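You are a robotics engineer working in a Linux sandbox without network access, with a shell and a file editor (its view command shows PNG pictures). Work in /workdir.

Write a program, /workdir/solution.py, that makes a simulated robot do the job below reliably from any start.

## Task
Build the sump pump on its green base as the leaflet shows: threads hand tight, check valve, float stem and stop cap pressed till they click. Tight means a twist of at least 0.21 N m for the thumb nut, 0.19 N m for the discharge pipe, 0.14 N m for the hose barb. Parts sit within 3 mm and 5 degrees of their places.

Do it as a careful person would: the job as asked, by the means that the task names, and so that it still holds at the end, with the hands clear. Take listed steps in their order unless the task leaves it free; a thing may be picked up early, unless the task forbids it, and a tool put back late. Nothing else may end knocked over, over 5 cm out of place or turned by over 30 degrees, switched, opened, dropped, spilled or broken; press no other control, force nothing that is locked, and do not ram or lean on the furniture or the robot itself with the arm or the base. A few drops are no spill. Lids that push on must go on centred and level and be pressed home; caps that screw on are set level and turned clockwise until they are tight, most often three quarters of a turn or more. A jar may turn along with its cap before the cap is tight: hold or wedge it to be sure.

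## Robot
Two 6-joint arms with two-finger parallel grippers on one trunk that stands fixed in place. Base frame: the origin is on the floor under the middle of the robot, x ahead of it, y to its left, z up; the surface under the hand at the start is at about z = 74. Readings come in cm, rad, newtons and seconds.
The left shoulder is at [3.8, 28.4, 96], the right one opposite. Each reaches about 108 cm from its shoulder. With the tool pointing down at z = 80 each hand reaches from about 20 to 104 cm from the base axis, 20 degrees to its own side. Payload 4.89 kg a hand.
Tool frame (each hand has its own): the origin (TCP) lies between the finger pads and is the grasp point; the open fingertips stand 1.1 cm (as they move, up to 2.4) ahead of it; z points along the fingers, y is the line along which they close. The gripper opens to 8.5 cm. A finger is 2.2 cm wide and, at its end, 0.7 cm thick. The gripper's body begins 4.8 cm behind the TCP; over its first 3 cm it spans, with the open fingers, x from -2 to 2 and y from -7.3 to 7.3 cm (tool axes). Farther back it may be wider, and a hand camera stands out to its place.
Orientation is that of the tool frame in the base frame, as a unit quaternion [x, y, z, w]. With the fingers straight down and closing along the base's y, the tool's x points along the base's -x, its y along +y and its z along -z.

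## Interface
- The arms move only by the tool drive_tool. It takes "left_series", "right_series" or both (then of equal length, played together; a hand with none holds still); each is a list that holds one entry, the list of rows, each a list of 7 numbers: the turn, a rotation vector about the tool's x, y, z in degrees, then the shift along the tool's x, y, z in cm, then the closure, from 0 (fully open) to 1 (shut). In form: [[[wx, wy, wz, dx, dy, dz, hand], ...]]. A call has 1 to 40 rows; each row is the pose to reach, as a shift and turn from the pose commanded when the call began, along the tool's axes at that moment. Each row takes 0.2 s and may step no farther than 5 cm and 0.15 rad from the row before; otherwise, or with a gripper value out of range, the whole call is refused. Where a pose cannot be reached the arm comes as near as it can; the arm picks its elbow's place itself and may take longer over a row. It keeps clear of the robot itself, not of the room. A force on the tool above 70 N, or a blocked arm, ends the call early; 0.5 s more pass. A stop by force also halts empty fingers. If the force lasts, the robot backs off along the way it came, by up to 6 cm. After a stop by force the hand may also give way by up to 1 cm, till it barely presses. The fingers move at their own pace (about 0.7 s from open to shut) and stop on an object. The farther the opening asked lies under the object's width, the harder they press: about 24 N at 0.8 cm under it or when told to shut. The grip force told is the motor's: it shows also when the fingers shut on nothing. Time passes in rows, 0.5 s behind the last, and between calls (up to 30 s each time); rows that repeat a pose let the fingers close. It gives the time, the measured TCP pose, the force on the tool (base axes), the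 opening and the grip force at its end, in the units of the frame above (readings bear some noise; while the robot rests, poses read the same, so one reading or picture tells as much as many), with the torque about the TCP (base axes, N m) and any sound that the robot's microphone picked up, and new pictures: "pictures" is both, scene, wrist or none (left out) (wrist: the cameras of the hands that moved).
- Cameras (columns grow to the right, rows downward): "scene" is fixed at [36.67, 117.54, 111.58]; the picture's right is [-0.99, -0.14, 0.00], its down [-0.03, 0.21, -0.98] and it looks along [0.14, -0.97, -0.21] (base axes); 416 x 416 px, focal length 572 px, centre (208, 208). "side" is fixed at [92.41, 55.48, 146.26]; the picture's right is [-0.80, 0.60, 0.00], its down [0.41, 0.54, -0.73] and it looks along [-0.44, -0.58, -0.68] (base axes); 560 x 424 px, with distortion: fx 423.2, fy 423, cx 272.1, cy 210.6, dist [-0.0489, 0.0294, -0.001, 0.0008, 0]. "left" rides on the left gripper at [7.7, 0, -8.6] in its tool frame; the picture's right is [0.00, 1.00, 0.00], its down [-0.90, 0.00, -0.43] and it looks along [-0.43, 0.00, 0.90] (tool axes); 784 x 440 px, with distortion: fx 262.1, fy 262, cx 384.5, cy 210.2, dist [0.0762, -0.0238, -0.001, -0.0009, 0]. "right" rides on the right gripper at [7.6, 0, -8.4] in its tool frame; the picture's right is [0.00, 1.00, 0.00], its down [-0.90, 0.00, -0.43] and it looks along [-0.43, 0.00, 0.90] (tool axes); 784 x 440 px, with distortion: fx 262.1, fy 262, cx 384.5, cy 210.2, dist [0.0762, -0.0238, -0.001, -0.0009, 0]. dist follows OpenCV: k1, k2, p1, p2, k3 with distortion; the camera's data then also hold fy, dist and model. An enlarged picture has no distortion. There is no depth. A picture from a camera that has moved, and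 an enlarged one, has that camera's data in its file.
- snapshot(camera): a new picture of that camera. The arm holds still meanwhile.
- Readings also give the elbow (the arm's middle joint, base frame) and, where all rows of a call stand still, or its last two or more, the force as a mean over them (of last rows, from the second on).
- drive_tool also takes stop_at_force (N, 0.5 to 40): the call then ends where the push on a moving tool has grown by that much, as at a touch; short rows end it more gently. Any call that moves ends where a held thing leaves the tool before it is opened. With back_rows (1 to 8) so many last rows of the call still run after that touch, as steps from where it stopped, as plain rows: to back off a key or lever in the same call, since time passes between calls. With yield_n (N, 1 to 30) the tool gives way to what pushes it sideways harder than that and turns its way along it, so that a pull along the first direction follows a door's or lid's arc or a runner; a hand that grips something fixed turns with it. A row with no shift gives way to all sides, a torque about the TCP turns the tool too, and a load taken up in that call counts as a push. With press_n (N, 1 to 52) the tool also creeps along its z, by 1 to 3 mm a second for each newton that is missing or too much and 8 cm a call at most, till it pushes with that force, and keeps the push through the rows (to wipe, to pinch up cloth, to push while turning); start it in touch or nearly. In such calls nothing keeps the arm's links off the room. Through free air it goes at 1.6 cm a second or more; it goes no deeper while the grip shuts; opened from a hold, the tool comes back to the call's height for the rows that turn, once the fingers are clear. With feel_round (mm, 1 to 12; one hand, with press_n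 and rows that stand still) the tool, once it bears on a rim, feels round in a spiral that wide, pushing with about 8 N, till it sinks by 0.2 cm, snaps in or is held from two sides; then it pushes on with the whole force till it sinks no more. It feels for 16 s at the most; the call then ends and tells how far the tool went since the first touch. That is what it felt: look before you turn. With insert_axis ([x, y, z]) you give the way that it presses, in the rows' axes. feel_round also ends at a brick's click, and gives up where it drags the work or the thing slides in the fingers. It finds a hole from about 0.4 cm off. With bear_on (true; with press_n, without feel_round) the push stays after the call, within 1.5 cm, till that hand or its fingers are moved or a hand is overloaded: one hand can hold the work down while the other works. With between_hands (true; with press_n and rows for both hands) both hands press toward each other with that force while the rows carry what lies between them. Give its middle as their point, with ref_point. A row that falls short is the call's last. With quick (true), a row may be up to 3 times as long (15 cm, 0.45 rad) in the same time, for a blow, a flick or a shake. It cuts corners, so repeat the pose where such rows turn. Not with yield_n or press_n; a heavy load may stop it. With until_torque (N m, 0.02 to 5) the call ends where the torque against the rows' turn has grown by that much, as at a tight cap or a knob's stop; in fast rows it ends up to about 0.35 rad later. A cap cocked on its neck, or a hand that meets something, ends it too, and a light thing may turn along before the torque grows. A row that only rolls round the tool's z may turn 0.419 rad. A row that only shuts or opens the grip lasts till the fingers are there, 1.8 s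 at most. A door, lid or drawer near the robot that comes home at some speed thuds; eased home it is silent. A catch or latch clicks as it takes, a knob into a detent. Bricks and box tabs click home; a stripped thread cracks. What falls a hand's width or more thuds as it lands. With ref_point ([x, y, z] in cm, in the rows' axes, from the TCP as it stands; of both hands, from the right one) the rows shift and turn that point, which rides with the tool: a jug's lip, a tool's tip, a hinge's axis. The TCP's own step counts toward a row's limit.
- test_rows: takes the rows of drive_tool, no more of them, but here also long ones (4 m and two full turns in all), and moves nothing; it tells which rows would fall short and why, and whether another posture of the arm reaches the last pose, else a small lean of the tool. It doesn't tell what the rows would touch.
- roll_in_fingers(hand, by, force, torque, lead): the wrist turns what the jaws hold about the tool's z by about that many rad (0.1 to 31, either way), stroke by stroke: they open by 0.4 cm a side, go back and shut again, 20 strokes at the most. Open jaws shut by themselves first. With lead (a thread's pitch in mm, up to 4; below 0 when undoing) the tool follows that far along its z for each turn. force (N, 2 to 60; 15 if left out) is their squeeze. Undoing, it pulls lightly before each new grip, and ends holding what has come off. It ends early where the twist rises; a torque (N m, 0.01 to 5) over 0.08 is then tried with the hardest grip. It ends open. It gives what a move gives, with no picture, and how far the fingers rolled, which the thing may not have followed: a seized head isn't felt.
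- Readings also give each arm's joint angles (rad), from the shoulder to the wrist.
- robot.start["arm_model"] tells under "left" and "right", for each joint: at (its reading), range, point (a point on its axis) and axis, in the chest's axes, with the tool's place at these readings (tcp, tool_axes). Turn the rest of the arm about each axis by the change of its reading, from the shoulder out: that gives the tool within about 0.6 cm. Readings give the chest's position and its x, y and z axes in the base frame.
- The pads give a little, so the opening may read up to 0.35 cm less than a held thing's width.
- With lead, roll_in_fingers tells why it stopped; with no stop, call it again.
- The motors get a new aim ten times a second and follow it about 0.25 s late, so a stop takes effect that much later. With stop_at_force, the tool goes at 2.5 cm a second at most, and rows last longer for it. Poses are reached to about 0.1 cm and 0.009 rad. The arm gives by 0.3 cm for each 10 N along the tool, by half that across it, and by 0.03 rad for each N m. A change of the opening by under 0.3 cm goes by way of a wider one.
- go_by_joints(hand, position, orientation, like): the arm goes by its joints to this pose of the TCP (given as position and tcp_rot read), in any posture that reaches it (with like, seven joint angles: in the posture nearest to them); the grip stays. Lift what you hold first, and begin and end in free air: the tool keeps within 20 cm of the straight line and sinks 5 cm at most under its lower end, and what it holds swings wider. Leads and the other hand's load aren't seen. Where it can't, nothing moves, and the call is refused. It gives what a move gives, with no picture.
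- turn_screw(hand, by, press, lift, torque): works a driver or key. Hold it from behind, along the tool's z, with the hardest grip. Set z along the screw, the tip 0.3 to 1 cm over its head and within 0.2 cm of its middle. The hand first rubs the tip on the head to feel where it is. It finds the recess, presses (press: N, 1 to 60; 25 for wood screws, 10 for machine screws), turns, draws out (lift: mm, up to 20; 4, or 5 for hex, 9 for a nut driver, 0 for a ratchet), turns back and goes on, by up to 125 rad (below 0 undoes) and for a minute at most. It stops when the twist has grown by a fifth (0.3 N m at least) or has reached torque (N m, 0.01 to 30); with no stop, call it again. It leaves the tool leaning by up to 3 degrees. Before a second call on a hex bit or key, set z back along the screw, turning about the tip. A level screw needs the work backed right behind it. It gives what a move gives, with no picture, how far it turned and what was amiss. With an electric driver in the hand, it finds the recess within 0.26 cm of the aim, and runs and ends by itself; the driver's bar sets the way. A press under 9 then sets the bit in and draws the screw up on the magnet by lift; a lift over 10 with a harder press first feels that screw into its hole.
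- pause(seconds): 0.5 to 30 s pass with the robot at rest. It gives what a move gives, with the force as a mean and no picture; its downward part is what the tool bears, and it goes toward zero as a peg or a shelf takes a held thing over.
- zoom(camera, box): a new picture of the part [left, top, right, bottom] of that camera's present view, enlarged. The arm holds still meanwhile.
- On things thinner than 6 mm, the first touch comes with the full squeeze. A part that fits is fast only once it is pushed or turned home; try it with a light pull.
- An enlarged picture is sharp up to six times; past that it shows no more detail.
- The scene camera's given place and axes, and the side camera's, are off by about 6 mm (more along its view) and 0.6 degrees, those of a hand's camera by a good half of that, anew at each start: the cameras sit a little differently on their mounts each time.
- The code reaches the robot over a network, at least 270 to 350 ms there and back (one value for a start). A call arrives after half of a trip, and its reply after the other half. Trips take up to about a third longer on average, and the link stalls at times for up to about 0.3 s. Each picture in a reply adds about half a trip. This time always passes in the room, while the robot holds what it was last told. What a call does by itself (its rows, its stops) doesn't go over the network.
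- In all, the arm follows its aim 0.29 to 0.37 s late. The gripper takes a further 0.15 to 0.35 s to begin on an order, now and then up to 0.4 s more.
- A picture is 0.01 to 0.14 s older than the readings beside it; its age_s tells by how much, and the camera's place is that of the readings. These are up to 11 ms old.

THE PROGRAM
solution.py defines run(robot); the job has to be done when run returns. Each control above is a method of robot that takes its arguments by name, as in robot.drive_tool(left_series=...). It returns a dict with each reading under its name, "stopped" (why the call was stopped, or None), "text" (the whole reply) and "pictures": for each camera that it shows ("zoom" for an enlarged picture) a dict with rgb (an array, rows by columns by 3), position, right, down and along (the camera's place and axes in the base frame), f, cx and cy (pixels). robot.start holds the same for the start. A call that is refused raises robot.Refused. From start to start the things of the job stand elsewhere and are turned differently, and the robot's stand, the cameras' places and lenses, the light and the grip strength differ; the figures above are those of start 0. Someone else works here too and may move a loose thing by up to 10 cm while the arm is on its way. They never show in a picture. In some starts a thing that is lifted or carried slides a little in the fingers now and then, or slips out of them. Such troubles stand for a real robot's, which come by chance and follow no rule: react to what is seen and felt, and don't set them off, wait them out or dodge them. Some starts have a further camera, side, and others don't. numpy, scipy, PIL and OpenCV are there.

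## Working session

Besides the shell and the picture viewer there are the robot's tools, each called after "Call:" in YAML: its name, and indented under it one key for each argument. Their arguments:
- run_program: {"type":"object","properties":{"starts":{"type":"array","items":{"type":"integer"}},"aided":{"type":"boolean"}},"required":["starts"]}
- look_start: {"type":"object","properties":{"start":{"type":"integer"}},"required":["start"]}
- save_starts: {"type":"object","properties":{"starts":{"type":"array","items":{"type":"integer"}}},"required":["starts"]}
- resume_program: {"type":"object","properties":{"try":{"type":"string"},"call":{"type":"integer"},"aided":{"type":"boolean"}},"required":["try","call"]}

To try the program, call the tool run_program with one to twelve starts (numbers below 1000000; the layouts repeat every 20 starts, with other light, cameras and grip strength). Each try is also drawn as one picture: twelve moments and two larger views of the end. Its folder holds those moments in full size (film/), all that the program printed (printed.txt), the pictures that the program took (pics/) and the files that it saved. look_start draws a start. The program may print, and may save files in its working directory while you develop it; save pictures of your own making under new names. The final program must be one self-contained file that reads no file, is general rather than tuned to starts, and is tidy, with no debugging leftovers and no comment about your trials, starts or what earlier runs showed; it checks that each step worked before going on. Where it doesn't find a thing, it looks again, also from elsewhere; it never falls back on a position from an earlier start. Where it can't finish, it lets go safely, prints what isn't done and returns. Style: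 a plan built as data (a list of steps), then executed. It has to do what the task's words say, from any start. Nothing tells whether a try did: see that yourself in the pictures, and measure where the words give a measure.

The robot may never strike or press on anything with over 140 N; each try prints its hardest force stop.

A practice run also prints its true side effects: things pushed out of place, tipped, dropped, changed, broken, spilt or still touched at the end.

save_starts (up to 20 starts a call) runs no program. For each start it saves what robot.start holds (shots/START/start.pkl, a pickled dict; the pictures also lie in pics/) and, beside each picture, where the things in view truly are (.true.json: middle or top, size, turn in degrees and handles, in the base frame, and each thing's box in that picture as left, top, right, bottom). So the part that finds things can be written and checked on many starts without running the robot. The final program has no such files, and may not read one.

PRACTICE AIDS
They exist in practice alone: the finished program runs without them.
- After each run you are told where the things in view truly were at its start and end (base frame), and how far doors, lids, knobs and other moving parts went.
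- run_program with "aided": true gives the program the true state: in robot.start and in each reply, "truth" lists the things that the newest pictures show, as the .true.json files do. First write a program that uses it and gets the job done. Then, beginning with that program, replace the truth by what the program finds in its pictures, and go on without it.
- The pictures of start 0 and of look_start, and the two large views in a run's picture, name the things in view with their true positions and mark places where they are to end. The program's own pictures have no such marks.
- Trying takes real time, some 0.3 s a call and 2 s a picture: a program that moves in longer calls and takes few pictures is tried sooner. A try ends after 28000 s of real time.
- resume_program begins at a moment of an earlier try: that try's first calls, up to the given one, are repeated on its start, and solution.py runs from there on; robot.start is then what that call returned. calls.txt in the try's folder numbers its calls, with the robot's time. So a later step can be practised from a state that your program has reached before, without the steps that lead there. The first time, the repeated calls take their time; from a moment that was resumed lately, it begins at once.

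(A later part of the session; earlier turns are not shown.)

```bash
cd /workdir; cat src/a_shapes.py src/b_kit.py
```

```text
"""Builds the sump pump on its green base, in the order of the leaflet.

Every part is found by matching a model of its edges to the pictures of the hand cameras. It is
gripped from above, measured again between the fingers, brought over its place and then set down,
pressed till it clicks or screwed tight, as PLAN says. Lengths are in cm, angles in rad.
"""
from collections import Counter
from dataclasses import dataclass, replace
from functools import cache
from itertools import product, takewhile

import cv2
import numpy as np
from scipy.ndimage import gaussian_filter, map_coordinates, maximum_filter
from scipy.optimize import least_squares, linear_sum_assignment
from scipy.spatial.distance import cdist
from scipy.spatial.transform import Rotation as Rot

UP = np.array([0.0, 0.0, 1.0])


# ---------------------------------------------------------------------------------------------
# Poses and solids
# ---------------------------------------------------------------------------------------------

def unit(v):
    return v / np.maximum(np.linalg.norm(v, axis=-1, keepdims=True), 1e-9)


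def wrap(angle):
    return (angle + np.pi) % (2 * np.pi) - np.pi


def line(a, b, step):
    """Evenly spaced points between a and b, and the direction at each."""
    a, b = np.array(a, float), np.array(b, float)
    n = max(2, int(np.linalg.norm(b - a) / step))
    return a + ((np.arange(n) + 0.5) / n)[:, None] * (b - a), np.tile(unit(b - a), (n, 1))


def circle(x, y, z, radius, step):
    """Evenly spaced points on a level circle, and the direction at each."""
    a = np.linspace(0, 2 * np.pi, max(16, int(2 * np.pi * radius / step)), endpoint=False)
    return (np.c_[x + radius * np.cos(a), y + radius * np.sin(a), z + 0 * a],
            np.c_[-np.sin(a), np.cos(a), 0 * a])


class Pose:
    """A rigid placement: the turn R, then the shift t."""

    def __init__(self, t=(0, 0, 0), R=None):
        self.t = np.array(t, float)
        self.R = np.eye(3) if R is None else R

    def __call__(self, points):
        return np.asarray(points, float) @ self.R.T + self.t

    def __mul__(self, other):
        return Pose(self(other.t), self.R @ other.R)

    def inv(self):
        return Pose(-self.t @ self.R, self.R.T)

    def nudged(self, change):
        """Shifted by three numbers and turned by three more, in its own axes."""
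        return self * Pose(change[:3], Rot.from_rotvec(change[3:6]).as_matrix())

    def shifted(self, shift):
        return Pose(self.t + shift, self.R)

    def turned(self, turn, pivot):
        """Turned by a rotation vector about a point."""
        return Pose(pivot, Rot.from_rotvec(turn).as_matrix()) * self.shifted(-np.asarray(pivot))

    def angle_to(self, other):
        return np.arccos(np.clip((np.trace(self.R.T @ other.R) - 1) / 2, -1, 1))

    @property
    def yaw(self):
        return np.arctan2(-self.R[0, 1], self.R[1, 1])

    @property
    def tilt(self):
        return float(np.arccos(np.clip(self.R[2, 2], -1, 1)))


def upright(place, yaw=0.0):
    return Pose(place, Rot.from_euler("z", yaw).as_matrix())


def tipped(angle):
    return Pose(R=Rot.from_euler("y", angle).as_matrix())


class Lathe:
    """A body of revolution round a vertical axis, given by its outline of (radius, height)."""

    def __init__(self, outline, at=(0.0, 0.0)):
        self.outline = np.array(outline, float)
        self.at = np.array([*at, 0.0])

    def hit(self, eye, rays):
        """For each ray the least t at which eye + t * ray meets the body."""
        o = eye - self.at
        a0, b0, c0 = (rays[:, :2] ** 2).sum(1), rays[:, :2] @ o[:2], o[:2] @ o[:2]
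        first = np.full(len(rays), np.inf)
        with np.errstate(all="ignore"):
            for (r0, z0), (r1, z1) in zip(self.outline, np.roll(self.outline, -1, 0)):
                if z0 == z1:
                    t = (z0 - o[2]) / rays[:, 2]
                    r = np.sqrt(a0 * t * t + 2 * b0 * t + c0)
                    first = np.where((t > 0) & ((r - r0) * (r - r1) <= 0), np.minimum(first, t), first)
                elif r0 or r1:
                    slope = (r1 - r0) / (z1 - z0)
                    p, q = r0 + slope * (o[2] - z0), slope * rays[:, 2]
                    a, b, c = a0 - q * q, b0 - p * q, c0 - p * p
                    for sign in (-1, 1):
                        t = (sign * np.sqrt(b * b - a * c) - b) / a
                        z = o[2] + t * rays[:, 2]
                        first = np.where((t > 0) & ((z - z0) * (z - z1) <= 0), np.minimum(first, t), first)
        return first

    def edges(self, eye, step):
        """Its rims and its silhouette as seen from eye."""
        found = [circle(*self.at[:2], z, r, step) for r, z in self.outline if r]
        o = eye - self.at
        for (r0, z0), (r1, z1) in zip(self.outline, self.outline[1:]):
            if z1 - z0 > 0.25 and r0:
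                cosine = (r0 + (r1 - r0) / (z1 - z0) * (o[2] - z0)) / max(np.hypot(*o[:2]), 1e-6)
                for side in (-1, 1) if abs(cosine) < 1 else ():
                    a = np.arctan2(o[1], o[0]) + side * np.arccos(cosine)
                    out = np.array([np.cos(a), np.sin(a), 0])
                    found.append(line(self.at + r0 * out + z0 * UP, self.at + r1 * out + z1 * UP, step))
        return found

    def hoops(self):
        """Level circles (x, y, z, radius) that lie close together all over the body."""
        return [(*self.at[:2], z, r) for a, b in zip(self.outline, self.outline[1:])
                for r, z in np.linspace(a, b, int(np.hypot(*(b - a)) / 0.9) + 2)[1:]]


class Slab:
    """A box from corner low to corner high; holes (x, y, radius) show on its top."""

    def __init__(self, low, high, holes=()):
        self.low, self.high = np.minimum(low, high).astype(float), np.maximum(low, high).astype(float)
        self.holes = holes

    def hit(self, eye, rays):
        with np.errstate(all="ignore"):
            a, b = (self.low - eye) / rays, (self.high - eye) / rays
        enter, leave = np.minimum(a, b).max(1), np.maximum(a, b).min(1)
        return np.where((enter <= leave) & (enter > 0), enter, np.inf)

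    def edges(self, eye, step):
        (x0, y0, z0), (x1, y1, z1) = self.low, self.high
        corners = [(x0, y0), (x1, y0), (x1, y1), (x0, y1), (x0, y0)]
        found = [line((*a, z), (*b, z), step) for a, b in zip(corners, corners[1:]) for z in (z0, z1)]
        return found + [circle(x, y, z1, r, step) for x, y, r in self.holes]

    def hoops(self):
        """Points (x, y, z, 0) that lie close together on its face of greatest z and its two faces across x."""
        xs, ys, zs = (np.linspace(a, b, int((b - a) / 0.9) + 2) for a, b in zip(self.low, self.high))
        return [(x, y, z, 0) for x, y, z in product(xs, ys, zs) if z == zs[-1] or x in (xs[0], xs[-1])]


def gaps(points, hoops, limit):
    """How far each point lies beside and above each hoop; hoops that are surely beyond the limit are left out."""
    middle = points[:, :2].mean(0)
    reach = np.linalg.norm(points[:, :2] - middle, axis=1).max() + limit
    hoops = hoops[(abs(np.linalg.norm(hoops[:, :2] - middle, axis=1) - hoops[:, 3]) < reach)
                  & (hoops[:, 2] > points[:, 2].min() - limit)]
    points = points[points[:, 2] < hoops[:, 2].max(initial=0) + limit]
    return abs(cdist(points[:, :2], hoops[:, :2]) - hoops[:, 3]), points[:, 2:] - hoops[:, 2]


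def clearance(points, hoops, limit):
    """The least distance, up to the limit, of the points from the hoops and from all that lies under these."""
    beside, above = gaps(points, hoops, limit)
    return np.sqrt((beside ** 2 + np.maximum(above, 0) ** 2).min(initial=limit ** 2))


def headroom(points, hoops, margin):
    """How far the points have to rise to pass over the hoops with that margin."""
    beside, above = gaps(points, hoops, margin)
    return margin - above[beside < margin].min(initial=margin)


def straight_hoop(point, away):
    """A hoop so wide that it is a straight line through the point; its middle lies in the direction away."""
    return (*np.add(point, np.multiply(away, 1e4)), 1e4)


# ---------------------------------------------------------------------------------------------
# The kit and the plan
# ---------------------------------------------------------------------------------------------

@dataclass(eq=False)
class Kind:
    """A kind of part. Heights count from its foot."""
    name: str
    bodies: list
    rings: list = ()    # (radius, height) of the rims that show best from above
    patch: tuple = ()   # (radius, height) of a circle on which its colour shows
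    colour: str = ""
    width: float = 0    # between the fingers
    tips: float = 0     # height of the fingertips when it is gripped
    aside: float = 0    # how far from its axis it is gripped
    rests_at: float = 0  # height of its foot over the bench
    two_way: bool = False  # both of its ends are alike

    def __post_init__(self):
        self.hoops = np.unique([hoop for body in self.bodies for hoop in body.hoops()], axis=0)
        self.height = self.hoops[:, 2].max()
        self.radius = (np.hypot(*self.hoops[:, :2].T) + self.hoops[:, 3]).max()
        self.points = np.vstack([circle(*hoop, 0.9)[0] if hoop[3] else hoop[:3] for hoop in self.hoops])


@dataclass(eq=False)
class Thing:
    kind: Kind
    pose: Pose

    @property
    def points(self):
        return self.pose(self.kind.points)

    @property
    def hoops(self):
        if self.pose.tilt > 0.1:
            return np.pad(self.points, ((0, 0), (0, 1)))
        return np.c_[self.pose(self.kind.hoops[:, :3]), self.kind.hoops[:, 3]]

    @property
    def middle(self):
        return self.pose(UP * self.kind.height / 2)

    def hit(self, eye, rays):
        """For each ray the least t at which eye + t * ray meets the thing."""
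        return np.min([body.hit(self.pose.inv()(eye), rays @ self.pose.R) for body in self.kind.bodies], axis=0)


@dataclass(eq=False)
class Step:
    """One thing to do with one part. Places are those of its foot, in the frame of the base."""
    how: str                # set, click or screw bring the part; face and tighten turn it in its place
    kind: Kind
    at: tuple
    entry: float = 0        # height of its foot when it first meets the work
    onto: Kind = None       # the part that takes it, if that is not the base; it is held for tightening
    early: float = 0        # how far above its place the fingers have to let it go
    catch: float = 0        # how far above its place its thread or its catch begins
    pitch: float = 0        # of its thread
    torque: float = 0       # N m that count as tight
    turns: float = 0        # so many turns only, where it is to be tightened later
    tilt: float = 0         # of a part that is put aside on the bench


def turned(*outline):
    return [Lathe(outline)]


ROD_X, ROD_TOP, SOCKET_Y, BOSS_Y = 6.0, 18.5, 9.8, -9.8
BASE = Kind("green base", [
    Lathe([(0, 0), (5.2, 0), (5.2, 4.2), (4.2, 4.2), (4.0, 4.0), (4.0, 1.4), (0.4, 1.4), (0.4, 2.87),
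           (0.27, 3.0), (0, 3.0)]),
    Lathe([(0, 1.0), (1.2, 1.0), (1.2, 3.4), (0.78, 3.4), (0.64, 3.26), (0.64, 1.4), (0, 1.4)], (0, SOCKET_Y)),
    Lathe([(0, 1.0), (1.9, 1.0), (1.9, 3.35), (1.2, 3.35), (1.2, 4.56), (0, 4.56)], (0, BOSS_Y)),
    *[Lathe([(0, 1.0), (0.3, 1.0), (0.3, 18.35), (0.15, ROD_TOP), (0, ROD_TOP)], (x, 0)) for x in (-ROD_X, ROD_X)],
], [(5.2, 4.2), (4.1, 4.1)], (4.7, 4.2), "green")
LEAFLET = Kind("leaflet", [Slab((0, -22, 0), (0, 22, 30))], colour="pale")
BUSH = Kind("thrust bush", turned((0.45, 0), (1.6, 0), (1.6, 0.8), (0.56, 0.8), (0.45, 0.69)),
            [(1.6, 0.8), (0.5, 0.8)], (1.1, 0.8), "brass", 3.2, 0.2, two_way=True)
IMPELLER = Kind("impeller", turned((0, 0), (3.4, 0), (3.4, 0.35), (1.0, 0.35), (1.0, 2.4), (0.5, 2.4),
                                   (0.5, 8.33), (0.32, 8.5), (0, 8.5)),
                [(3.4, 0.35)], (2.3, 0.7), "orange", 1.0, 4.6)
INLET = Kind("inlet plate", turned((1.7, 0), (3.95, 0), (3.95, 0.6), (5.2, 0.6), (5.2, 1.8), (4.82, 1.8),
                                   (4.64, 1.62), (4.64, 1.2), (2.2, 1.2), (2.2, 2.5), (1.7, 2.5)),
             [(5.2, 1.8), (1.7, 2.5)], (3.6, 1.2), "black", 4.4, 1.45)
SCREEN = Kind("intake screen", turned((4.2, 0), (4.6, 0), (4.6, 2.78), (4.2, 2.78)),
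              [(4.6, 2.8), (4.2, 2.8)], (4.4, 2.8), "pale", 0.4, 1.75, aside=4.4, two_way=True)
PLATE = Kind("seal plate", turned((0.55, 0), (4.15, 0), (4.15, 0.65), (5.2, 0.65), (5.2, 1.3), (2.0, 1.3),
                                  (2.0, 2.56), (1.84, 2.7), (1.4, 2.7), (1.24, 2.56), (1.24, 1.5), (0.55, 1.5)),
             [(5.2, 1.3), (1.3, 2.65)], (3.8, 1.3), "grey", 4.0, 1.55)
SEAL = Kind("shaft seal", turned((0.54, 0), (1.2, 0), (1.2, 1.2), (0.65, 1.2), (0.54, 1.1)),
            [(1.2, 1.2), (0.57, 1.2)], (0.9, 1.2), "red", 2.4, 0.5, two_way=True)
MOTOR = Kind("pump motor", turned((0, 0), (4.2, 0), (4.2, 7.0), (3.7, 7.5), (1.6, 7.5), (1.6, 9.8), (1.4, 10),
                                  (0, 10)),
             [(4.2, 7.0), (1.55, 9.9)], (3.2, 7.5), "blue", 3.2, 7.8)
YOKE = Kind("pump yoke", [Slab((-7.5, -2.4, 0), (7.5, 2.4, 1), [(-ROD_X, 0, 0.42), (0, 0, 1.69), (ROD_X, 0, 0.42)])],
            [(1.69, 1.0)], (2.1, 1.0), "yellow", 4.8, 0.2, two_way=True)
NUT = Kind("thumb nut", turned((0.34, 0), (0.78, 0), (0.78, 0.5), (1.47, 0.5), (1.47, 1.49), (0.34, 1.49)),
           [(1.47, 1.5), (0.32, 1.5)], (0.95, 1.5), "brass", 3.0, 0.35)
PIPE = Kind("discharge pipe", turned((0, 0), (1.87, 0), (1.87, 1.65), (1.74, 1.8), (1.34, 1.8), (1.34, 8.3),
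                                     (1.14, 8.5), (0, 8.5)),
            [(1.3, 8.35)], (0.7, 8.5), "white", 2.7, 6.0)
VALVE = Kind("check valve", turned((0, 0), (1.86, 0), (1.86, 2.2), (2.29, 2.2), (2.29, 4.5), (2.0, 4.8), (1.2, 4.8),
                                   (1.2, 6), (0, 6)),
             [(2.3, 4.5), (1.2, 6.0)], (0.7, 6.0), "grey", 4.6, 2.5)
BARB = Kind("hose barb", turned((0, 0), (1.79, 0), (1.79, 1.62), (1.65, 1.78), (1.12, 1.78), (1.12, 4.2),
                                (0.98, 5), (0.78, 5), (0.78, 2), (0, 2)),
            [(0.8, 5.0), (1.79, 1.65)], (0.95, 4.5), "brass", 2.2, 2.3)
BLOCK = Kind("block of the float stem", [Slab((-3.3, -3.3, 0), (3.3, 3.3, 3.0))])
STEM = Kind("float stem", turned((0, 0), (0.6, 0), (0.6, 14.85), (0.45, 15), (0, 15)),
            [(0.57, 14.9)], (0.25, 14.7), "white", 1.2, 10.5, rests_at=0.8, two_way=True)
SPACER = Kind("float spacer", turned((0.66, 0), (1.07, 0), (1.07, 2.98), (0.76, 2.98), (0.66, 2.88)),
              [(1.1, 3.0), (0.7, 3.0)], (0.92, 3.0), "yellow", 2.2, 1.9, two_way=True)
FLOAT = Kind("float", turned((0.68, 0), (2.1, 0), (2.7, 0.6), (2.7, 4.4), (2.1, 5), (0.9, 5), (0.68, 4.8)),
             [(2.7, 4.4), (0.72, 4.85)], (1.5, 5.0), "black", 5.4, 3.4, two_way=True)
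CAP = Kind("stop cap", turned((0, 0), (1.19, 0), (1.19, 1.5), (1.03, 1.62), (0, 1.62)),
           [(1.17, 1.52)], (0.45, 1.6), "red", 2.4, 0.3)

# The yoke rocks on the motor, so the first nut only runs down to it until the second one is on.
# The valve can turn on the pipe, so the other hand holds it while the barb is tightened.
PLAN = [
    Step("set", BUSH, (0, 0, 1.4), entry=3.0),
    Step("set", IMPELLER, (0, 0, 2.2), entry=4.2),
    Step("set", INLET, (0, 0, 3.6), entry=4.2),
    Step("set", SCREEN, (0, 0, 4.8), entry=5.4),
    Step("set", PLATE, (0, 0, 7.0), entry=10.7),
    Step("set", SEAL, (0, 0, 8.3), entry=10.7, early=1.0),
    Step("set", MOTOR, (0, 0, 8.3), entry=10.7),
    Step("face", MOTOR, (0, 0, 8.3)),
    Step("set", YOKE, (0, 0, 15.8), entry=ROD_TOP),
    Step("screw", NUT, (-ROD_X, 0, 16.8), entry=ROD_TOP, catch=0.57, pitch=0.1, torque=0.21, turns=5.2),
    Step("screw", NUT, (ROD_X, 0, 16.8), entry=ROD_TOP, catch=0.57, pitch=0.1, torque=0.21),
    Step("tighten", NUT, (-ROD_X, 0, 16.8), pitch=0.1, torque=0.21),
    Step("screw", PIPE, (0, BOSS_Y, 3.43), entry=4.56, catch=0.6, pitch=0.2, torque=0.19),
    Step("click", VALVE, (0, BOSS_Y, 9.93), entry=11.93, onto=PIPE, catch=0.6),
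    Step("screw", BARB, (0, BOSS_Y, 14.73), entry=15.93, onto=VALVE, catch=0.6, pitch=0.2, torque=0.14, turns=2.7),
    Step("tighten", BARB, (0, BOSS_Y, 14.73), onto=VALVE, pitch=0.2, torque=0.14),
    Step("click", STEM, (0, SOCKET_Y, 1.4), entry=3.4, catch=0.6),
    Step("set", SPACER, (0, SOCKET_Y, 3.4), entry=16.4, onto=STEM, early=4.5),
    Step("set", FLOAT, (0, SOCKET_Y, 6.4), entry=16.4, onto=STEM, early=0.3),
    Step("click", CAP, (0, SOCKET_Y, 15.3), entry=16.4, onto=STEM, catch=0.6),
]
```

```bash
cd /workdir; cat src/c_vision.py src/d_search.py
```

```text
# ---------------------------------------------------------------------------------------------
# Vision
# ---------------------------------------------------------------------------------------------

class View:
    """A picture without distortion, and its camera as corrected for the error of the mount."""

    def __init__(self, pic, frame, mount):
        u, _, vt = np.linalg.svd(np.c_[pic["right"], pic["down"], pic["along"]])
        self.told = frame * Pose(pic["position"], u @ vt)
        self.camera = self.told.nudged(mount)
        self.K = np.array([[pic["f"], 0, pic["cx"]], [0, pic.get("fy", pic["f"]), pic["cy"]], [0, 0, 1]])
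        self.rgb = cv2.undistort(pic["rgb"], self.K, np.array(pic["dist"])) if "dist" in pic else pic["rgb"]
        self.size = np.array(self.rgb.shape[1::-1])
        self.log = np.log(cv2.GaussianBlur(self.rgb.astype(np.float32), (0, 0), 0.7) + 15)
        self.blockers = []      # the hand that carries the camera
        self.wood = np.median(self.log[::8, ::8], axis=(0, 1))

    def project(self, points, camera=None):
        p = (camera or self.camera).inv()(points) @ self.K.T
        return p[..., :2] / np.maximum(p[..., 2:], 1e-3)

    def inside(self, uv, margin=2):
        return ((uv > margin) & (uv < self.size - 1 - margin)).all(-1)

    def sample(self, uv):
        uv = uv.astype(np.float32)
        return cv2.remap(self.log, uv[..., 0], uv[..., 1], cv2.INTER_LINEAR, borderMode=cv2.BORDER_REPLICATE)

    def scale(self, point):
        """Pixels for each cm at that point."""
        return self.K[0, 0] / max(self.camera.inv()(point)[2], 1.0)

    def shows(self, points, blockers=()):
        """Which of the points lie in the picture and are not hidden."""
        seen = self.inside(self.project(points))
        rays = points - self.camera.t
        near = 1 - 0.12 / np.linalg.norm(rays, axis=1)
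        for thing in [*self.blockers, *blockers]:
            seen &= thing.hit(self.camera.t, rays) > near
        return seen

    def from_above(self, corner, shape, z, cell):
        """The picture laid flat on the level z: rows run along x from corner, columns along y."""
        axes = np.array([[0, cell, corner[0]], [cell, 0, corner[1]], [0, 0, z]]) - np.outer(self.camera.t, UP)
        return cv2.warpPerspective(self.log, self.K @ self.camera.R.T @ axes, shape[::-1],
                                   flags=cv2.INTER_LINEAR | cv2.WARP_INVERSE_MAP, borderMode=cv2.BORDER_REPLICATE)


class Trace:
    """The visible edges of a model in one view, each with the picture's contrast across it."""

    def __init__(self, view, kind, pose, blockers, reach):
        self.view = view
        self.scale = view.scale(pose(UP * kind.height / 2))
        eye = pose.inv()(view.camera.t)
        pieces = [piece for body in kind.bodies for piece in body.edges(eye, 5 / self.scale)]
        points, along = (np.vstack(column) for column in zip(*pieces))
        own = view.shows(pose(points), [Thing(kind, pose)])
        points, along = points[own], along[own]
        seen = view.shows(pose(points), blockers) if len(points) else np.zeros(0, bool)
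        self.points, along = points[seen], along[seen]
        self.uv = view.project(pose(self.points))
        tangent = unit(view.project(pose(self.points + 0.01 * along)) - self.uv)
        self.normal = tangent @ [[0, 1], [-1, 0]]
        self.reach = int(reach * self.scale) + 3
        self.contrast = np.zeros((len(self.points), 2 * self.reach + 1))
        if len(self.points):
            across = self.uv[:, None] + np.arange(-self.reach - 1, self.reach + 2)[:, None] * self.normal[:, None]
            a, b, c = (view.sample(across + s * tangent[:, None]) for s in (-2, 0, 2))
            mean = (a + b + c) / 3
            self.contrast = np.maximum(np.linalg.norm(mean[:, 2:] - mean[:, :-2], axis=-1) / 2
                                       - np.linalg.norm(a - c, axis=-1)[:, 1:-1] / 4, 0)

    def offsets(self, pose, camera=None):
        """How many pixels each edge point moves across its edge if the model stands at pose."""
        return ((self.view.project(pose(self.points), camera) - self.uv) * self.normal).sum(-1)

    def support(self, offsets):
        """How well the picture bears the edges out, summed, for each row of offsets."""
        index = np.clip(np.rint(offsets).astype(int) + self.reach, 0, 2 * self.reach)
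        contrast = self.contrast[np.arange(len(self.points)), index]
        return (contrast / (contrast + 0.04)).sum(-1)

    def nearest(self, spread):
        """Offset and weight of the picture's edge next to each point; spread is in pixels."""
        c = self.contrast
        peak = (c[:, 1:-1] >= c[:, :-2]) & (c[:, 1:-1] > c[:, 2:])
        where = np.arange(1 - self.reach, self.reach)
        weight = peak * c[:, 1:-1] / (c[:, 1:-1] + 0.03)
        row, best = np.arange(len(c)), (weight * np.exp(-0.5 * (where / spread) ** 2)).argmax(1)
        left, middle, right = (c[row, best + k] for k in range(3))
        return where[best] + 0.5 * (left - right) / np.minimum(left - 2 * middle + right, -1e-6), weight[row, best]

    def agreement(self):
        """The share of the edge points that have an edge of the picture on them."""
        tolerance = max(1.0, 0.035 * self.scale)
        offset, weight = self.nearest(tolerance)
        return float(np.mean((abs(offset) < tolerance) * np.minimum(weight * 2.5, 1))) if len(offset) else 0.0


class Freedom:
    """How a pose may change: by up to three shifts and three turns in the axes of a frame."""

    def __init__(self, pose, spans, frame=None):
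        self.pose, self.frame = pose, frame or pose
        self.spans = np.diag(np.array(spans, float))[np.flatnonzero(spans)]
        self.none = np.zeros(len(self.spans))

    def __call__(self, shares):
        return self.frame.nudged(shares @ self.spans) * self.frame.inv() * self.pose


def slide(views, kind, blockers, freedom):
    """The pose at which the edges match best, searched on a grid over the whole freedom."""
    ways = np.eye(len(freedom.none))
    outer = kind.hoops[:, :3] + np.outer(kind.hoops[:, 3], (1, 0, 0))
    travel = np.array([np.linalg.norm(freedom(way)(outer) - freedom.pose(outer), axis=1).max() for way in ways])
    traces = [Trace(view, kind, freedom.pose, blockers, np.linalg.norm(travel)) for view in views]
    counts = np.clip(travel * max(t.scale for t in traces) / 1.2, 3, 30 if len(ways) < 3 else 10).astype(int)
    shares = np.stack(np.meshgrid(*[np.linspace(-1, 1, 2 * n + 1) for n in counts]), -1).reshape(-1, len(ways))
    support = sum(t.support(shares @ np.array([t.offsets(freedom(0.1 * way)) / 0.1 for way in ways])) for t in traces)
    return freedom(shares[np.argmax(support - 1e-3 * (shares ** 2).sum(1))])


def edge_errors(traces, spread):
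    """A function of pose and mount that tells how far the model's edges lie off those in the pictures."""
    aims = [t.nearest(max(1.0, spread * t.scale)) for t in traces]

    def errors(pose, mount=None):
        return np.concatenate([
            weight * np.arcsinh((t.offsets(pose, None if mount is None else t.view.told.nudged(mount)) - aim)
                                / max(0.5, spread * t.scale / 3))
            for t, (aim, weight) in zip(traces, aims)])

    return errors


def refine(views, kind, blockers, freedom):
    """The pose fitted closely to the edges next to it."""
    x = freedom.none
    for spread in (0.12, 0.06, 0.03):
        errors = edge_errors([Trace(view, kind, freedom(x), blockers, 2 * spread) for view in views], spread)
        x = least_squares(lambda x: np.r_[errors(freedom(x)), 3 * x], x, loss="soft_l1", max_nfev=12).x
    return freedom(x)


def calibrate(views, base):
    """The error of the camera's mount and the pose of the base, from views of it from several sides."""
    spans = np.array([0.3, 0.3, 0.3, 0.008, 0.008, 0.008, 1, 1, 0.3, 0.05])

    def unpack(x):
        return upright(base.t + (x * spans)[6:9], base.yaw + (x * spans)[9]), (x * spans)[:6]

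    poses = [slide([view], BASE, [], Freedom(base, (1.2, 1.2, 0, 0, 0, 0), view.camera)) for view in views]
    x = np.zeros(len(spans))
    for spread in (0.15, 0.1, 0.06, 0.03, 0.03):
        errors = edge_errors([Trace(view, BASE, pose, [], 2 * spread) for view, pose in zip(views, poses)], spread)
        x = least_squares(lambda x: np.r_[errors(*unpack(x)), 3 * x], x, loss="soft_l1", max_nfev=12).x
        pose, mount = unpack(x)
        poses = [pose] * len(views)
        for view in views:
            view.camera = view.told.nudged(mount)
    return pose, mount


def agreement(views, kind, pose, blockers):
    """The share of the model's visible edges that the views bear out, and how many points that is."""
    traces = [Trace(view, kind, pose, blockers, 0.1) for view in views]
    count = sum(len(t.points) for t in traces)
    return sum(t.agreement() * len(t.points) for t in traces) / max(count, 1), count


def match(views, kind, pose, blockers):
    """The agreement, lessened where it rests on few points."""
    share, count = agreement(views, kind, pose, blockers)
    return share * count / (count + 15)


CELL = 0.1

# Against the wood of the bench, in logs: lightness, red over blue, and twice green over red and blue.
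COLOURS = {
    "wood": ((-1.1, -0.05, -0.07), (0.5, 0.36, 0.06)),
    "green": ((-1.5, -1.2, 0.25), (0.5, -0.3, 0.8)),
    "brass": ((-1.1, 0.15, 0.15), (0.9, 0.85, 0.42)),
    "orange": ((-1.4, 0.25, -0.85), (0.4, 1.3, 0.0)),
    "yellow": ((-1.0, 0.6, 0.5), (1.0, 1.7, 1.5)),
    "red": ((-1.4, 0.3, -1.2), (0.6, 0.95, -0.6)),
    "blue": ((-0.9, -1.6, -0.25), (0.4, -0.65, 0.1)),
    "black": ((-1.7, -0.58, -0.2), (-0.15, -0.17, -0.02)),
    "grey": ((-0.8, -0.6, -0.22), (0.5, -0.25, -0.05)),
    "pale": ((-0.7, -0.55, -0.13), (1.3, -0.1, 0.02)),
    "white": ((-0.3, -0.45, -0.14), (1.3, -0.1, 0.0)),
}
SHINY = ("brass", "yellow")


def colour_fit(view, log, colour):
    """From 0 to 1, how well pixels of the view have that colour; glare may be anything shiny."""
    tint = (log - view.wood) @ np.array([[1 / 3, 1, -1], [1 / 3, 0, 2], [1 / 3, -1, -1]], np.float32)
    low, high = COLOURS[colour]
    off = np.maximum(np.maximum(low - tint, tint - high), 0) / (0.25, 0.07, 0.045)
    return np.maximum(np.exp(-0.5 * (off ** 2).sum(-1)), 0.8 * (log[..., 0] > np.log(258)) * (colour in SHINY))


def ring_kernel(radius):
    """A thin ring on the grid with weights that sum to one, and the angle of each cell."""
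    n = int(radius / CELL) + 3
    x, y = np.mgrid[-n:n + 1, -n:n + 1]
    ring = np.exp(-0.5 * (np.hypot(x, y) - radius / CELL) ** 2)
    return ring / ring.sum(), np.arctan2(y, x)


def rim_map(view, kind, corner, shape, foot):
    """For each cell of a level grid, how well the rims and the colour of a part standing there show."""
    rims = np.zeros(shape, np.float32)
    for radius, z in kind.rings:
        flat = view.from_above(corner, shape, foot + z, CELL)
        gx, gy = (cv2.Sobel(flat, cv2.CV_32F, *order, scale=1 / 8) for order in ((0, 1), (1, 0)))
        size = np.sqrt((gx * gx + gy * gy).sum(-1))
        weight = 1 / ((size + 0.002) * (size + 0.03))
        ring, angle = ring_kernel(radius)
        for field, part in ((gx * gx - gy * gy, np.cos(2 * angle)), (2 * gx * gy, np.sin(2 * angle))):
            rims += cv2.filter2D(field.sum(-1) * weight, -1, ring * part)
    radius, z = kind.patch
    colour = colour_fit(view, view.from_above(corner, shape, foot + z, CELL), kind.colour)
    return rims / len(kind.rings) * (0.15 + cv2.filter2D(colour, -1, ring_kernel(radius)[0]))


def colour_share(views, kind, pose, blockers):
    """How well the part's colour shows where it should."""
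    points = pose(circle(0, 0, kind.patch[1], kind.patch[0], 0.2)[0] if pose.tilt < 0.1 else kind.points)
    fits = [colour_fit(view, view.sample(view.project(points)[None])[0], kind.colour)[view.shows(points, blockers)]
            for view in views]
    return float(np.mean(np.concatenate(fits))) if sum(map(len, fits)) else 0.0


def lengthwise(view, kind, pose):
    """A long part turned so that it lies along the streak of its colour."""
    turns = [upright(pose.t, yaw) for yaw in np.radians(np.arange(-90, 90, 3))]
    spots = [(x, y, kind.height) for x in (-6.8, -5, -3.5, 3.5, 5, 6.8) for y in (-2, -1, 1, 2)]
    fit = colour_fit(view, view.sample(view.project(np.array([turn(spots) for turn in turns]))), kind.colour)
    return turns[np.argmax(fit.mean(1))]


def locate(views, kind, pose, blockers, span):
    """A part fitted to the views from a guess, by shifts and turns on the level."""
    turn, level = 0.1 if kind is YOKE or pose.tilt > 0.1 else 0, Pose(pose(UP * kind.height / 2))
    pose = slide(views, kind, blockers, Freedom(pose, (span, span, 0, 0, 0, turn), level))
    return refine(views, kind, blockers, Freedom(pose, (0.5, 0.5, 0, 0, 0, turn), level))


def likeness(views, kind, pose, blockers):
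    """From 0 to 1, how well edges and colour speak for a part at that pose."""
    return match(views, kind, pose, blockers) * (0.3 + 0.7 * colour_share(views, kind, pose, blockers))


def sightings(views, kind, low, high, bench, blockers):
    """The likeliest places of such a part standing between two corners on the bench, as (score, thing)."""
    shape = tuple(((np.array(high) - low) / CELL).astype(int))
    foot, top, guesses = bench + kind.rests_at, kind.rings[0][1] * UP, []
    for view in views:
        rims = rim_map(view, kind, low, shape, foot)
        cells = np.argwhere((rims == maximum_filter(rims, 15)) & (rims > 0.08))
        places = np.c_[low + cells * CELL, np.full(len(cells), foot)]
        shown = view.shows(places + top)
        guesses += [(rims[tuple(cell)], place, view) for cell, place in zip(cells[shown], places[shown])]
    found, tried = [], []
    guesses.sort(key=lambda guess: -guess[0])
    for strength, place, view in guesses:
        if len(tried) < 5 and strength > 0.45 * guesses[0][0] and all(np.linalg.norm(place - t) > 0.8 for t in tried):
            tried.append(place)
            pose = lengthwise(view, kind, Pose(place)) if kind is YOKE else Pose(place)
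            showing = [v for v in views if v.shows(pose([top]))[0]]
            pose = locate(showing, kind, pose, blockers, 0.3)
            found.append((likeness(showing, kind, pose, blockers), Thing(kind, pose)))
    return found


def best_set(kinds, found):
    """Of the sightings, at most one for each of the kinds and each place, so that their scores add up highest."""
    places = np.array([part.pose.t[:2] for _, part in found]).reshape(-1, 2)
    table = {}
    for (score, part), near in sorted(zip(found, cdist(places, places) < 2.2), key=lambda pair: pair[0][0]):
        table[part.kind, np.argmax(near)] = score, part
    scores = [[table.get((kind, place), (0,))[0] for place in range(len(found))] for kind in kinds]
    pairs = [(kinds[row], place) for row, place in zip(*linear_sum_assignment(scores, maximize=True))]
    return [table[pair] for pair in pairs if pair in table]


class Clue:
    """What one view says for and against a stray part of some kind, apart from the things that are known."""

    def __init__(self, view, kind, site):
        self.view, self.kind = view, kind
        log = cv2.blur(view.log, (3, 3))[::3, ::3]
        v, u = 3 * np.indices(log.shape[:2])
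        self.rays = unit(np.dstack([u, v, np.ones_like(u)]) @ np.linalg.inv(view.K).T @ view.camera.R.T)
        fit, wood, green = (colour_fit(view, log, colour) for colour in (kind.colour, "wood", "green"))
        self.says = fit - np.maximum(np.maximum(wood, green), 0.3 * (1 - fit))
        self.depth = (site.bench - view.camera.t[2]) / np.minimum(self.rays[..., 2], -0.01)
        blank = view.camera.t[0] + self.rays[..., 0] * self.depth < site.edge + 0.5
        for thing in [*view.blockers, *site.things]:
            if view.inside(view.project(thing.points), -20).any():
                hit = thing.hit(view.camera.t, self.rays.reshape(-1, 3)).reshape(u.shape)
                covered = maximum_filter(hit < np.inf, 5)
                blank |= covered & ((fit[covered] - 0.15).sum() > 0)
                self.depth = np.minimum(self.depth, hit)
        self.says[blank] = np.minimum(self.says[blank], 0)

    def __call__(self, points):
        """From -1 to 1, whether the part may be at each of the points."""
        uv = self.view.project(points)
        u, v = np.moveaxis(np.clip(uv, 0, self.view.size - 3) / 3 + 0.5, -1, 0).astype(int)
        shown = self.view.inside(uv) & (np.linalg.norm(points - self.view.camera.t, axis=-1) < self.depth[v, u] + 0.3)
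        return shown * self.says[v, u]

    def spots(self):
        """The patches of the part's colour and size, as (strength, place)."""
        size = 0.5 * np.sqrt(self.kind.radius * self.kind.height) * self.view.K[0, 0] / np.median(self.depth) / 3
        strength = gaussian_filter(self.says.clip(0), size) - 0.8 * gaussian_filter(self.says.clip(0), 3 * size)
        peaks = (strength == maximum_filter(strength, int(6 * size) + 3)) & (strength > 0.06)
        return list(zip(strength[peaks], self.view.camera.t + self.rays[peaks] * (self.depth[peaks, None] - 1)))


def colour_poses(clues, kind, spot, bench):
    """Poses near a spot, turned in many ways, in which the part covers its colour in all views; the best first."""
    rng, count, middle = np.random.default_rng(0), 300, UP * kind.height / 2
    points = rng.permutation(kind.points)[:120] - middle
    poses = np.c_[spot + rng.normal(0, 1 + 0.3 * kind.radius, (count, 3)), Rot.from_quat(rng.normal(size=(count, 4))).as_rotvec()]
    poses[:5, 3:], merits = 0, np.full(count, -np.inf)
    for k, spread in enumerate(np.geomspace(1.5, 0.05, 90)):
        turning = merits[:, None] >= np.sort(merits)[-6] if k > 30 else 0
        trials = poses + rng.normal(0, spread, (count, 6)) * np.where([1, 1, 1, 0, 0, 0], 1, turning / 3)
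        if k == 25:
            trials[:, :3] = poses[np.argmax(merits), :3]
        moved = points @ Rot.from_rotvec(-trials[:, 3:]).as_matrix() + trials[:, None, :3]
        scores = sum(clue(moved) for clue in clues).mean(1) - (bench - 0.15 - moved[..., 2].min(1)).clip(0)
        poses[scores > merits], merits = trials[scores > merits], np.maximum(scores, merits)
    return [Pose().nudged(pose) * Pose(-middle) for pose in poses[np.argsort(-merits)]]


def end_over_end(kind, pose):
    return pose * Pose(UP * kind.height) * tipped(np.pi)


def plain_pose(kind, pose):
    """The same placing with the part's y level, and with the upper end as its top if both ends are alike."""
    pose = end_over_end(kind, pose) if kind.two_way and pose.tilt > np.pi / 2 else pose
    if kind is YOKE:
        return upright(pose.t, pose.yaw) if pose.tilt < 0.06 else pose
    tilt = np.pi * round(pose.tilt / np.pi) if np.sin(pose.tilt) < 0.1 else pose.tilt
    middle = UP * kind.height / 2
    return upright(pose(middle), np.arctan2(pose.R[1, 2], pose.R[0, 2])) * tipped(tilt) * Pose(-middle)


def locate_freely(views, kind, pose, blockers):
    """A part fitted to views from several sides by all shifts and turns from a guess."""
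    def middle():
        return pose * Pose(UP * kind.height / 2)

    turn = 0.5 / max(kind.radius, kind.height / 2)
    for shift in (0.6, 0.25):
        pose = slide(views, kind, blockers, Freedom(pose, (shift, shift, shift, 0, 0, 0), middle()))
        pose = slide(views, kind, blockers, Freedom(pose, (0, 0, 0, turn, turn, turn * (kind is YOKE)), middle()))
    return refine(views, kind, blockers, Freedom(pose, (0.5, 0.5, 0.5, turn, turn, turn * (kind is YOKE)), middle()))


def stray_at(views, kind, spot, site):
    """The best match of a part in any pose near a spot, as (score, thing)."""
    clues, known, axes, best = [Clue(view, kind, site) for view in views], site.around(spot, 16), [], (0, None)
    standing = sorted(sightings(views, kind, spot[:2] - 7, spot[:2] + 7, site.bench, known), key=lambda f: -f[0])
    hints = [part.pose for _, part in standing[:1]] + [site.place_of(s) for s in PLAN if s.kind is kind and s.entry]
    hints = [pose for pose in hints if np.linalg.norm((pose.t - spot)[:2]) < 8]
    for guess in hints + colour_poses(clues, kind, spot, site.bench):
        if guess not in hints:
            if any(abs(guess.R[:, 2] @ axis) > 0.95 for axis in axes):
                continue
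            axes.append(guess.R[:, 2])
        for pose in [guess] if kind.two_way else [guess, end_over_end(kind, guess)]:
            part = Thing(kind, plain_pose(kind, locate_freely(views, kind, pose, known)))
            colour = np.mean([clue(part.points) for clue in clues])
            score = match(views, kind, part.pose, known) * min(0.65 + colour, 1) * site.is_new(part)
            note("stray", score, match(views, kind, part.pose, known), colour, np.degrees(part.pose.tilt))
            best = max(best, (score, part), key=lambda pair: pair[0])
        if axes and best[0] > 0.58 or len(axes) > (20 if colour > 0 else 2):
            break
    return best


def bench_edge(views, base):
    """The x at which the wood of the bench begins, in front of the base."""
    grid = base(np.mgrid[-40:-15:0.5, -25:25:1, 0:1].reshape(3, -1).T).reshape(50, 50, 3)
    steps = np.zeros(48)
    for view in views:
        wood = colour_fit(view, view.sample(view.project(grid)), "wood")
        shown = view.shows(grid.reshape(-1, 3)).reshape(wood.shape)
        steps += ((wood[2:] - wood[:-2]) * shown[2:] * shown[:-2]).sum(1)
    return grid[np.argmax(steps) + 1, 25, 0]


def leaflet_in(views, base, blockers):
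    """The leaflet, which leans away behind the base: its foot has paper behind it and none before it."""
    grid = np.mgrid[10:36:0.5, -44:44:0.5, 0:1].reshape(3, -1).T
    paper = np.zeros(len(grid))
    for view in views:
        fit = colour_fit(view, view.sample(view.project(base(grid))[None])[0], LEAFLET.colour)
        paper += view.shows(base(grid), blockers) * (fit - 0.4)
    paper = paper.clip(-0.4, 0.6).reshape(52, -1)
    strip = np.mgrid[0.3:1.4:0.5, -21:21.1:1, 0:1].reshape(3, -1).T

    def contrast(foot):
        behind, before = (map_coordinates(paper, (foot(side * strip)[:, :2] - grid[0, :2]).T * 2, order=1) for side in (1, -1))
        return behind.mean() - 0.5 * before.mean()

    feet = product(np.arange(15, 28, 0.5), range(-16, 17), np.radians(range(-12, 13, 2)))
    return Thing(LEAFLET, base * max((upright((x, y, 0), yaw) for x, y, yaw in feet), key=contrast) * tipped(0.5))


def block_in(views, stem):
    """The block in which the stem stands."""
    poses = [upright(stem.pose.t - STEM.rests_at * UP, yaw) for yaw in np.radians(range(-45, 45, 3))]
    return Thing(BLOCK, max(poses, key=lambda pose: agreement(views, BLOCK, pose, [stem])[0]))


def label_bearing(views, motor, blockers):
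    """The angle from the motor's -x to its label, which shows as a light band on the blue, or None."""
    angles = np.radians(np.arange(-180, 180))
    out = np.c_[-np.cos(angles), -np.sin(angles), 0 * angles]
    points = np.array([motor.pose(4.22 * out + z * UP) for z in (1.3, 6.3, *np.linspace(2.6, 5.1, 11))])
    evidence = np.zeros(len(angles))
    for view in views:
        warmth = view.sample(view.project(points)) @ (1, 0, -1)
        band = np.median(warmth[2:], axis=0) - warmth[:2].mean(0)
        facing = (unit(view.camera.t - points[-1]) * (out @ motor.pose.R.T)).sum(1).clip(0)
        evidence += facing * view.shows(points[-1], blockers) * np.clip(band / 0.18 - 1, -1, 1)
    score = sum(np.roll(evidence, k) for k in range(-41, 42))
    note("label", score.max(), np.argmax(score) - 180)
    return angles[np.argmax(score)] if score.max() > 3 else None
```

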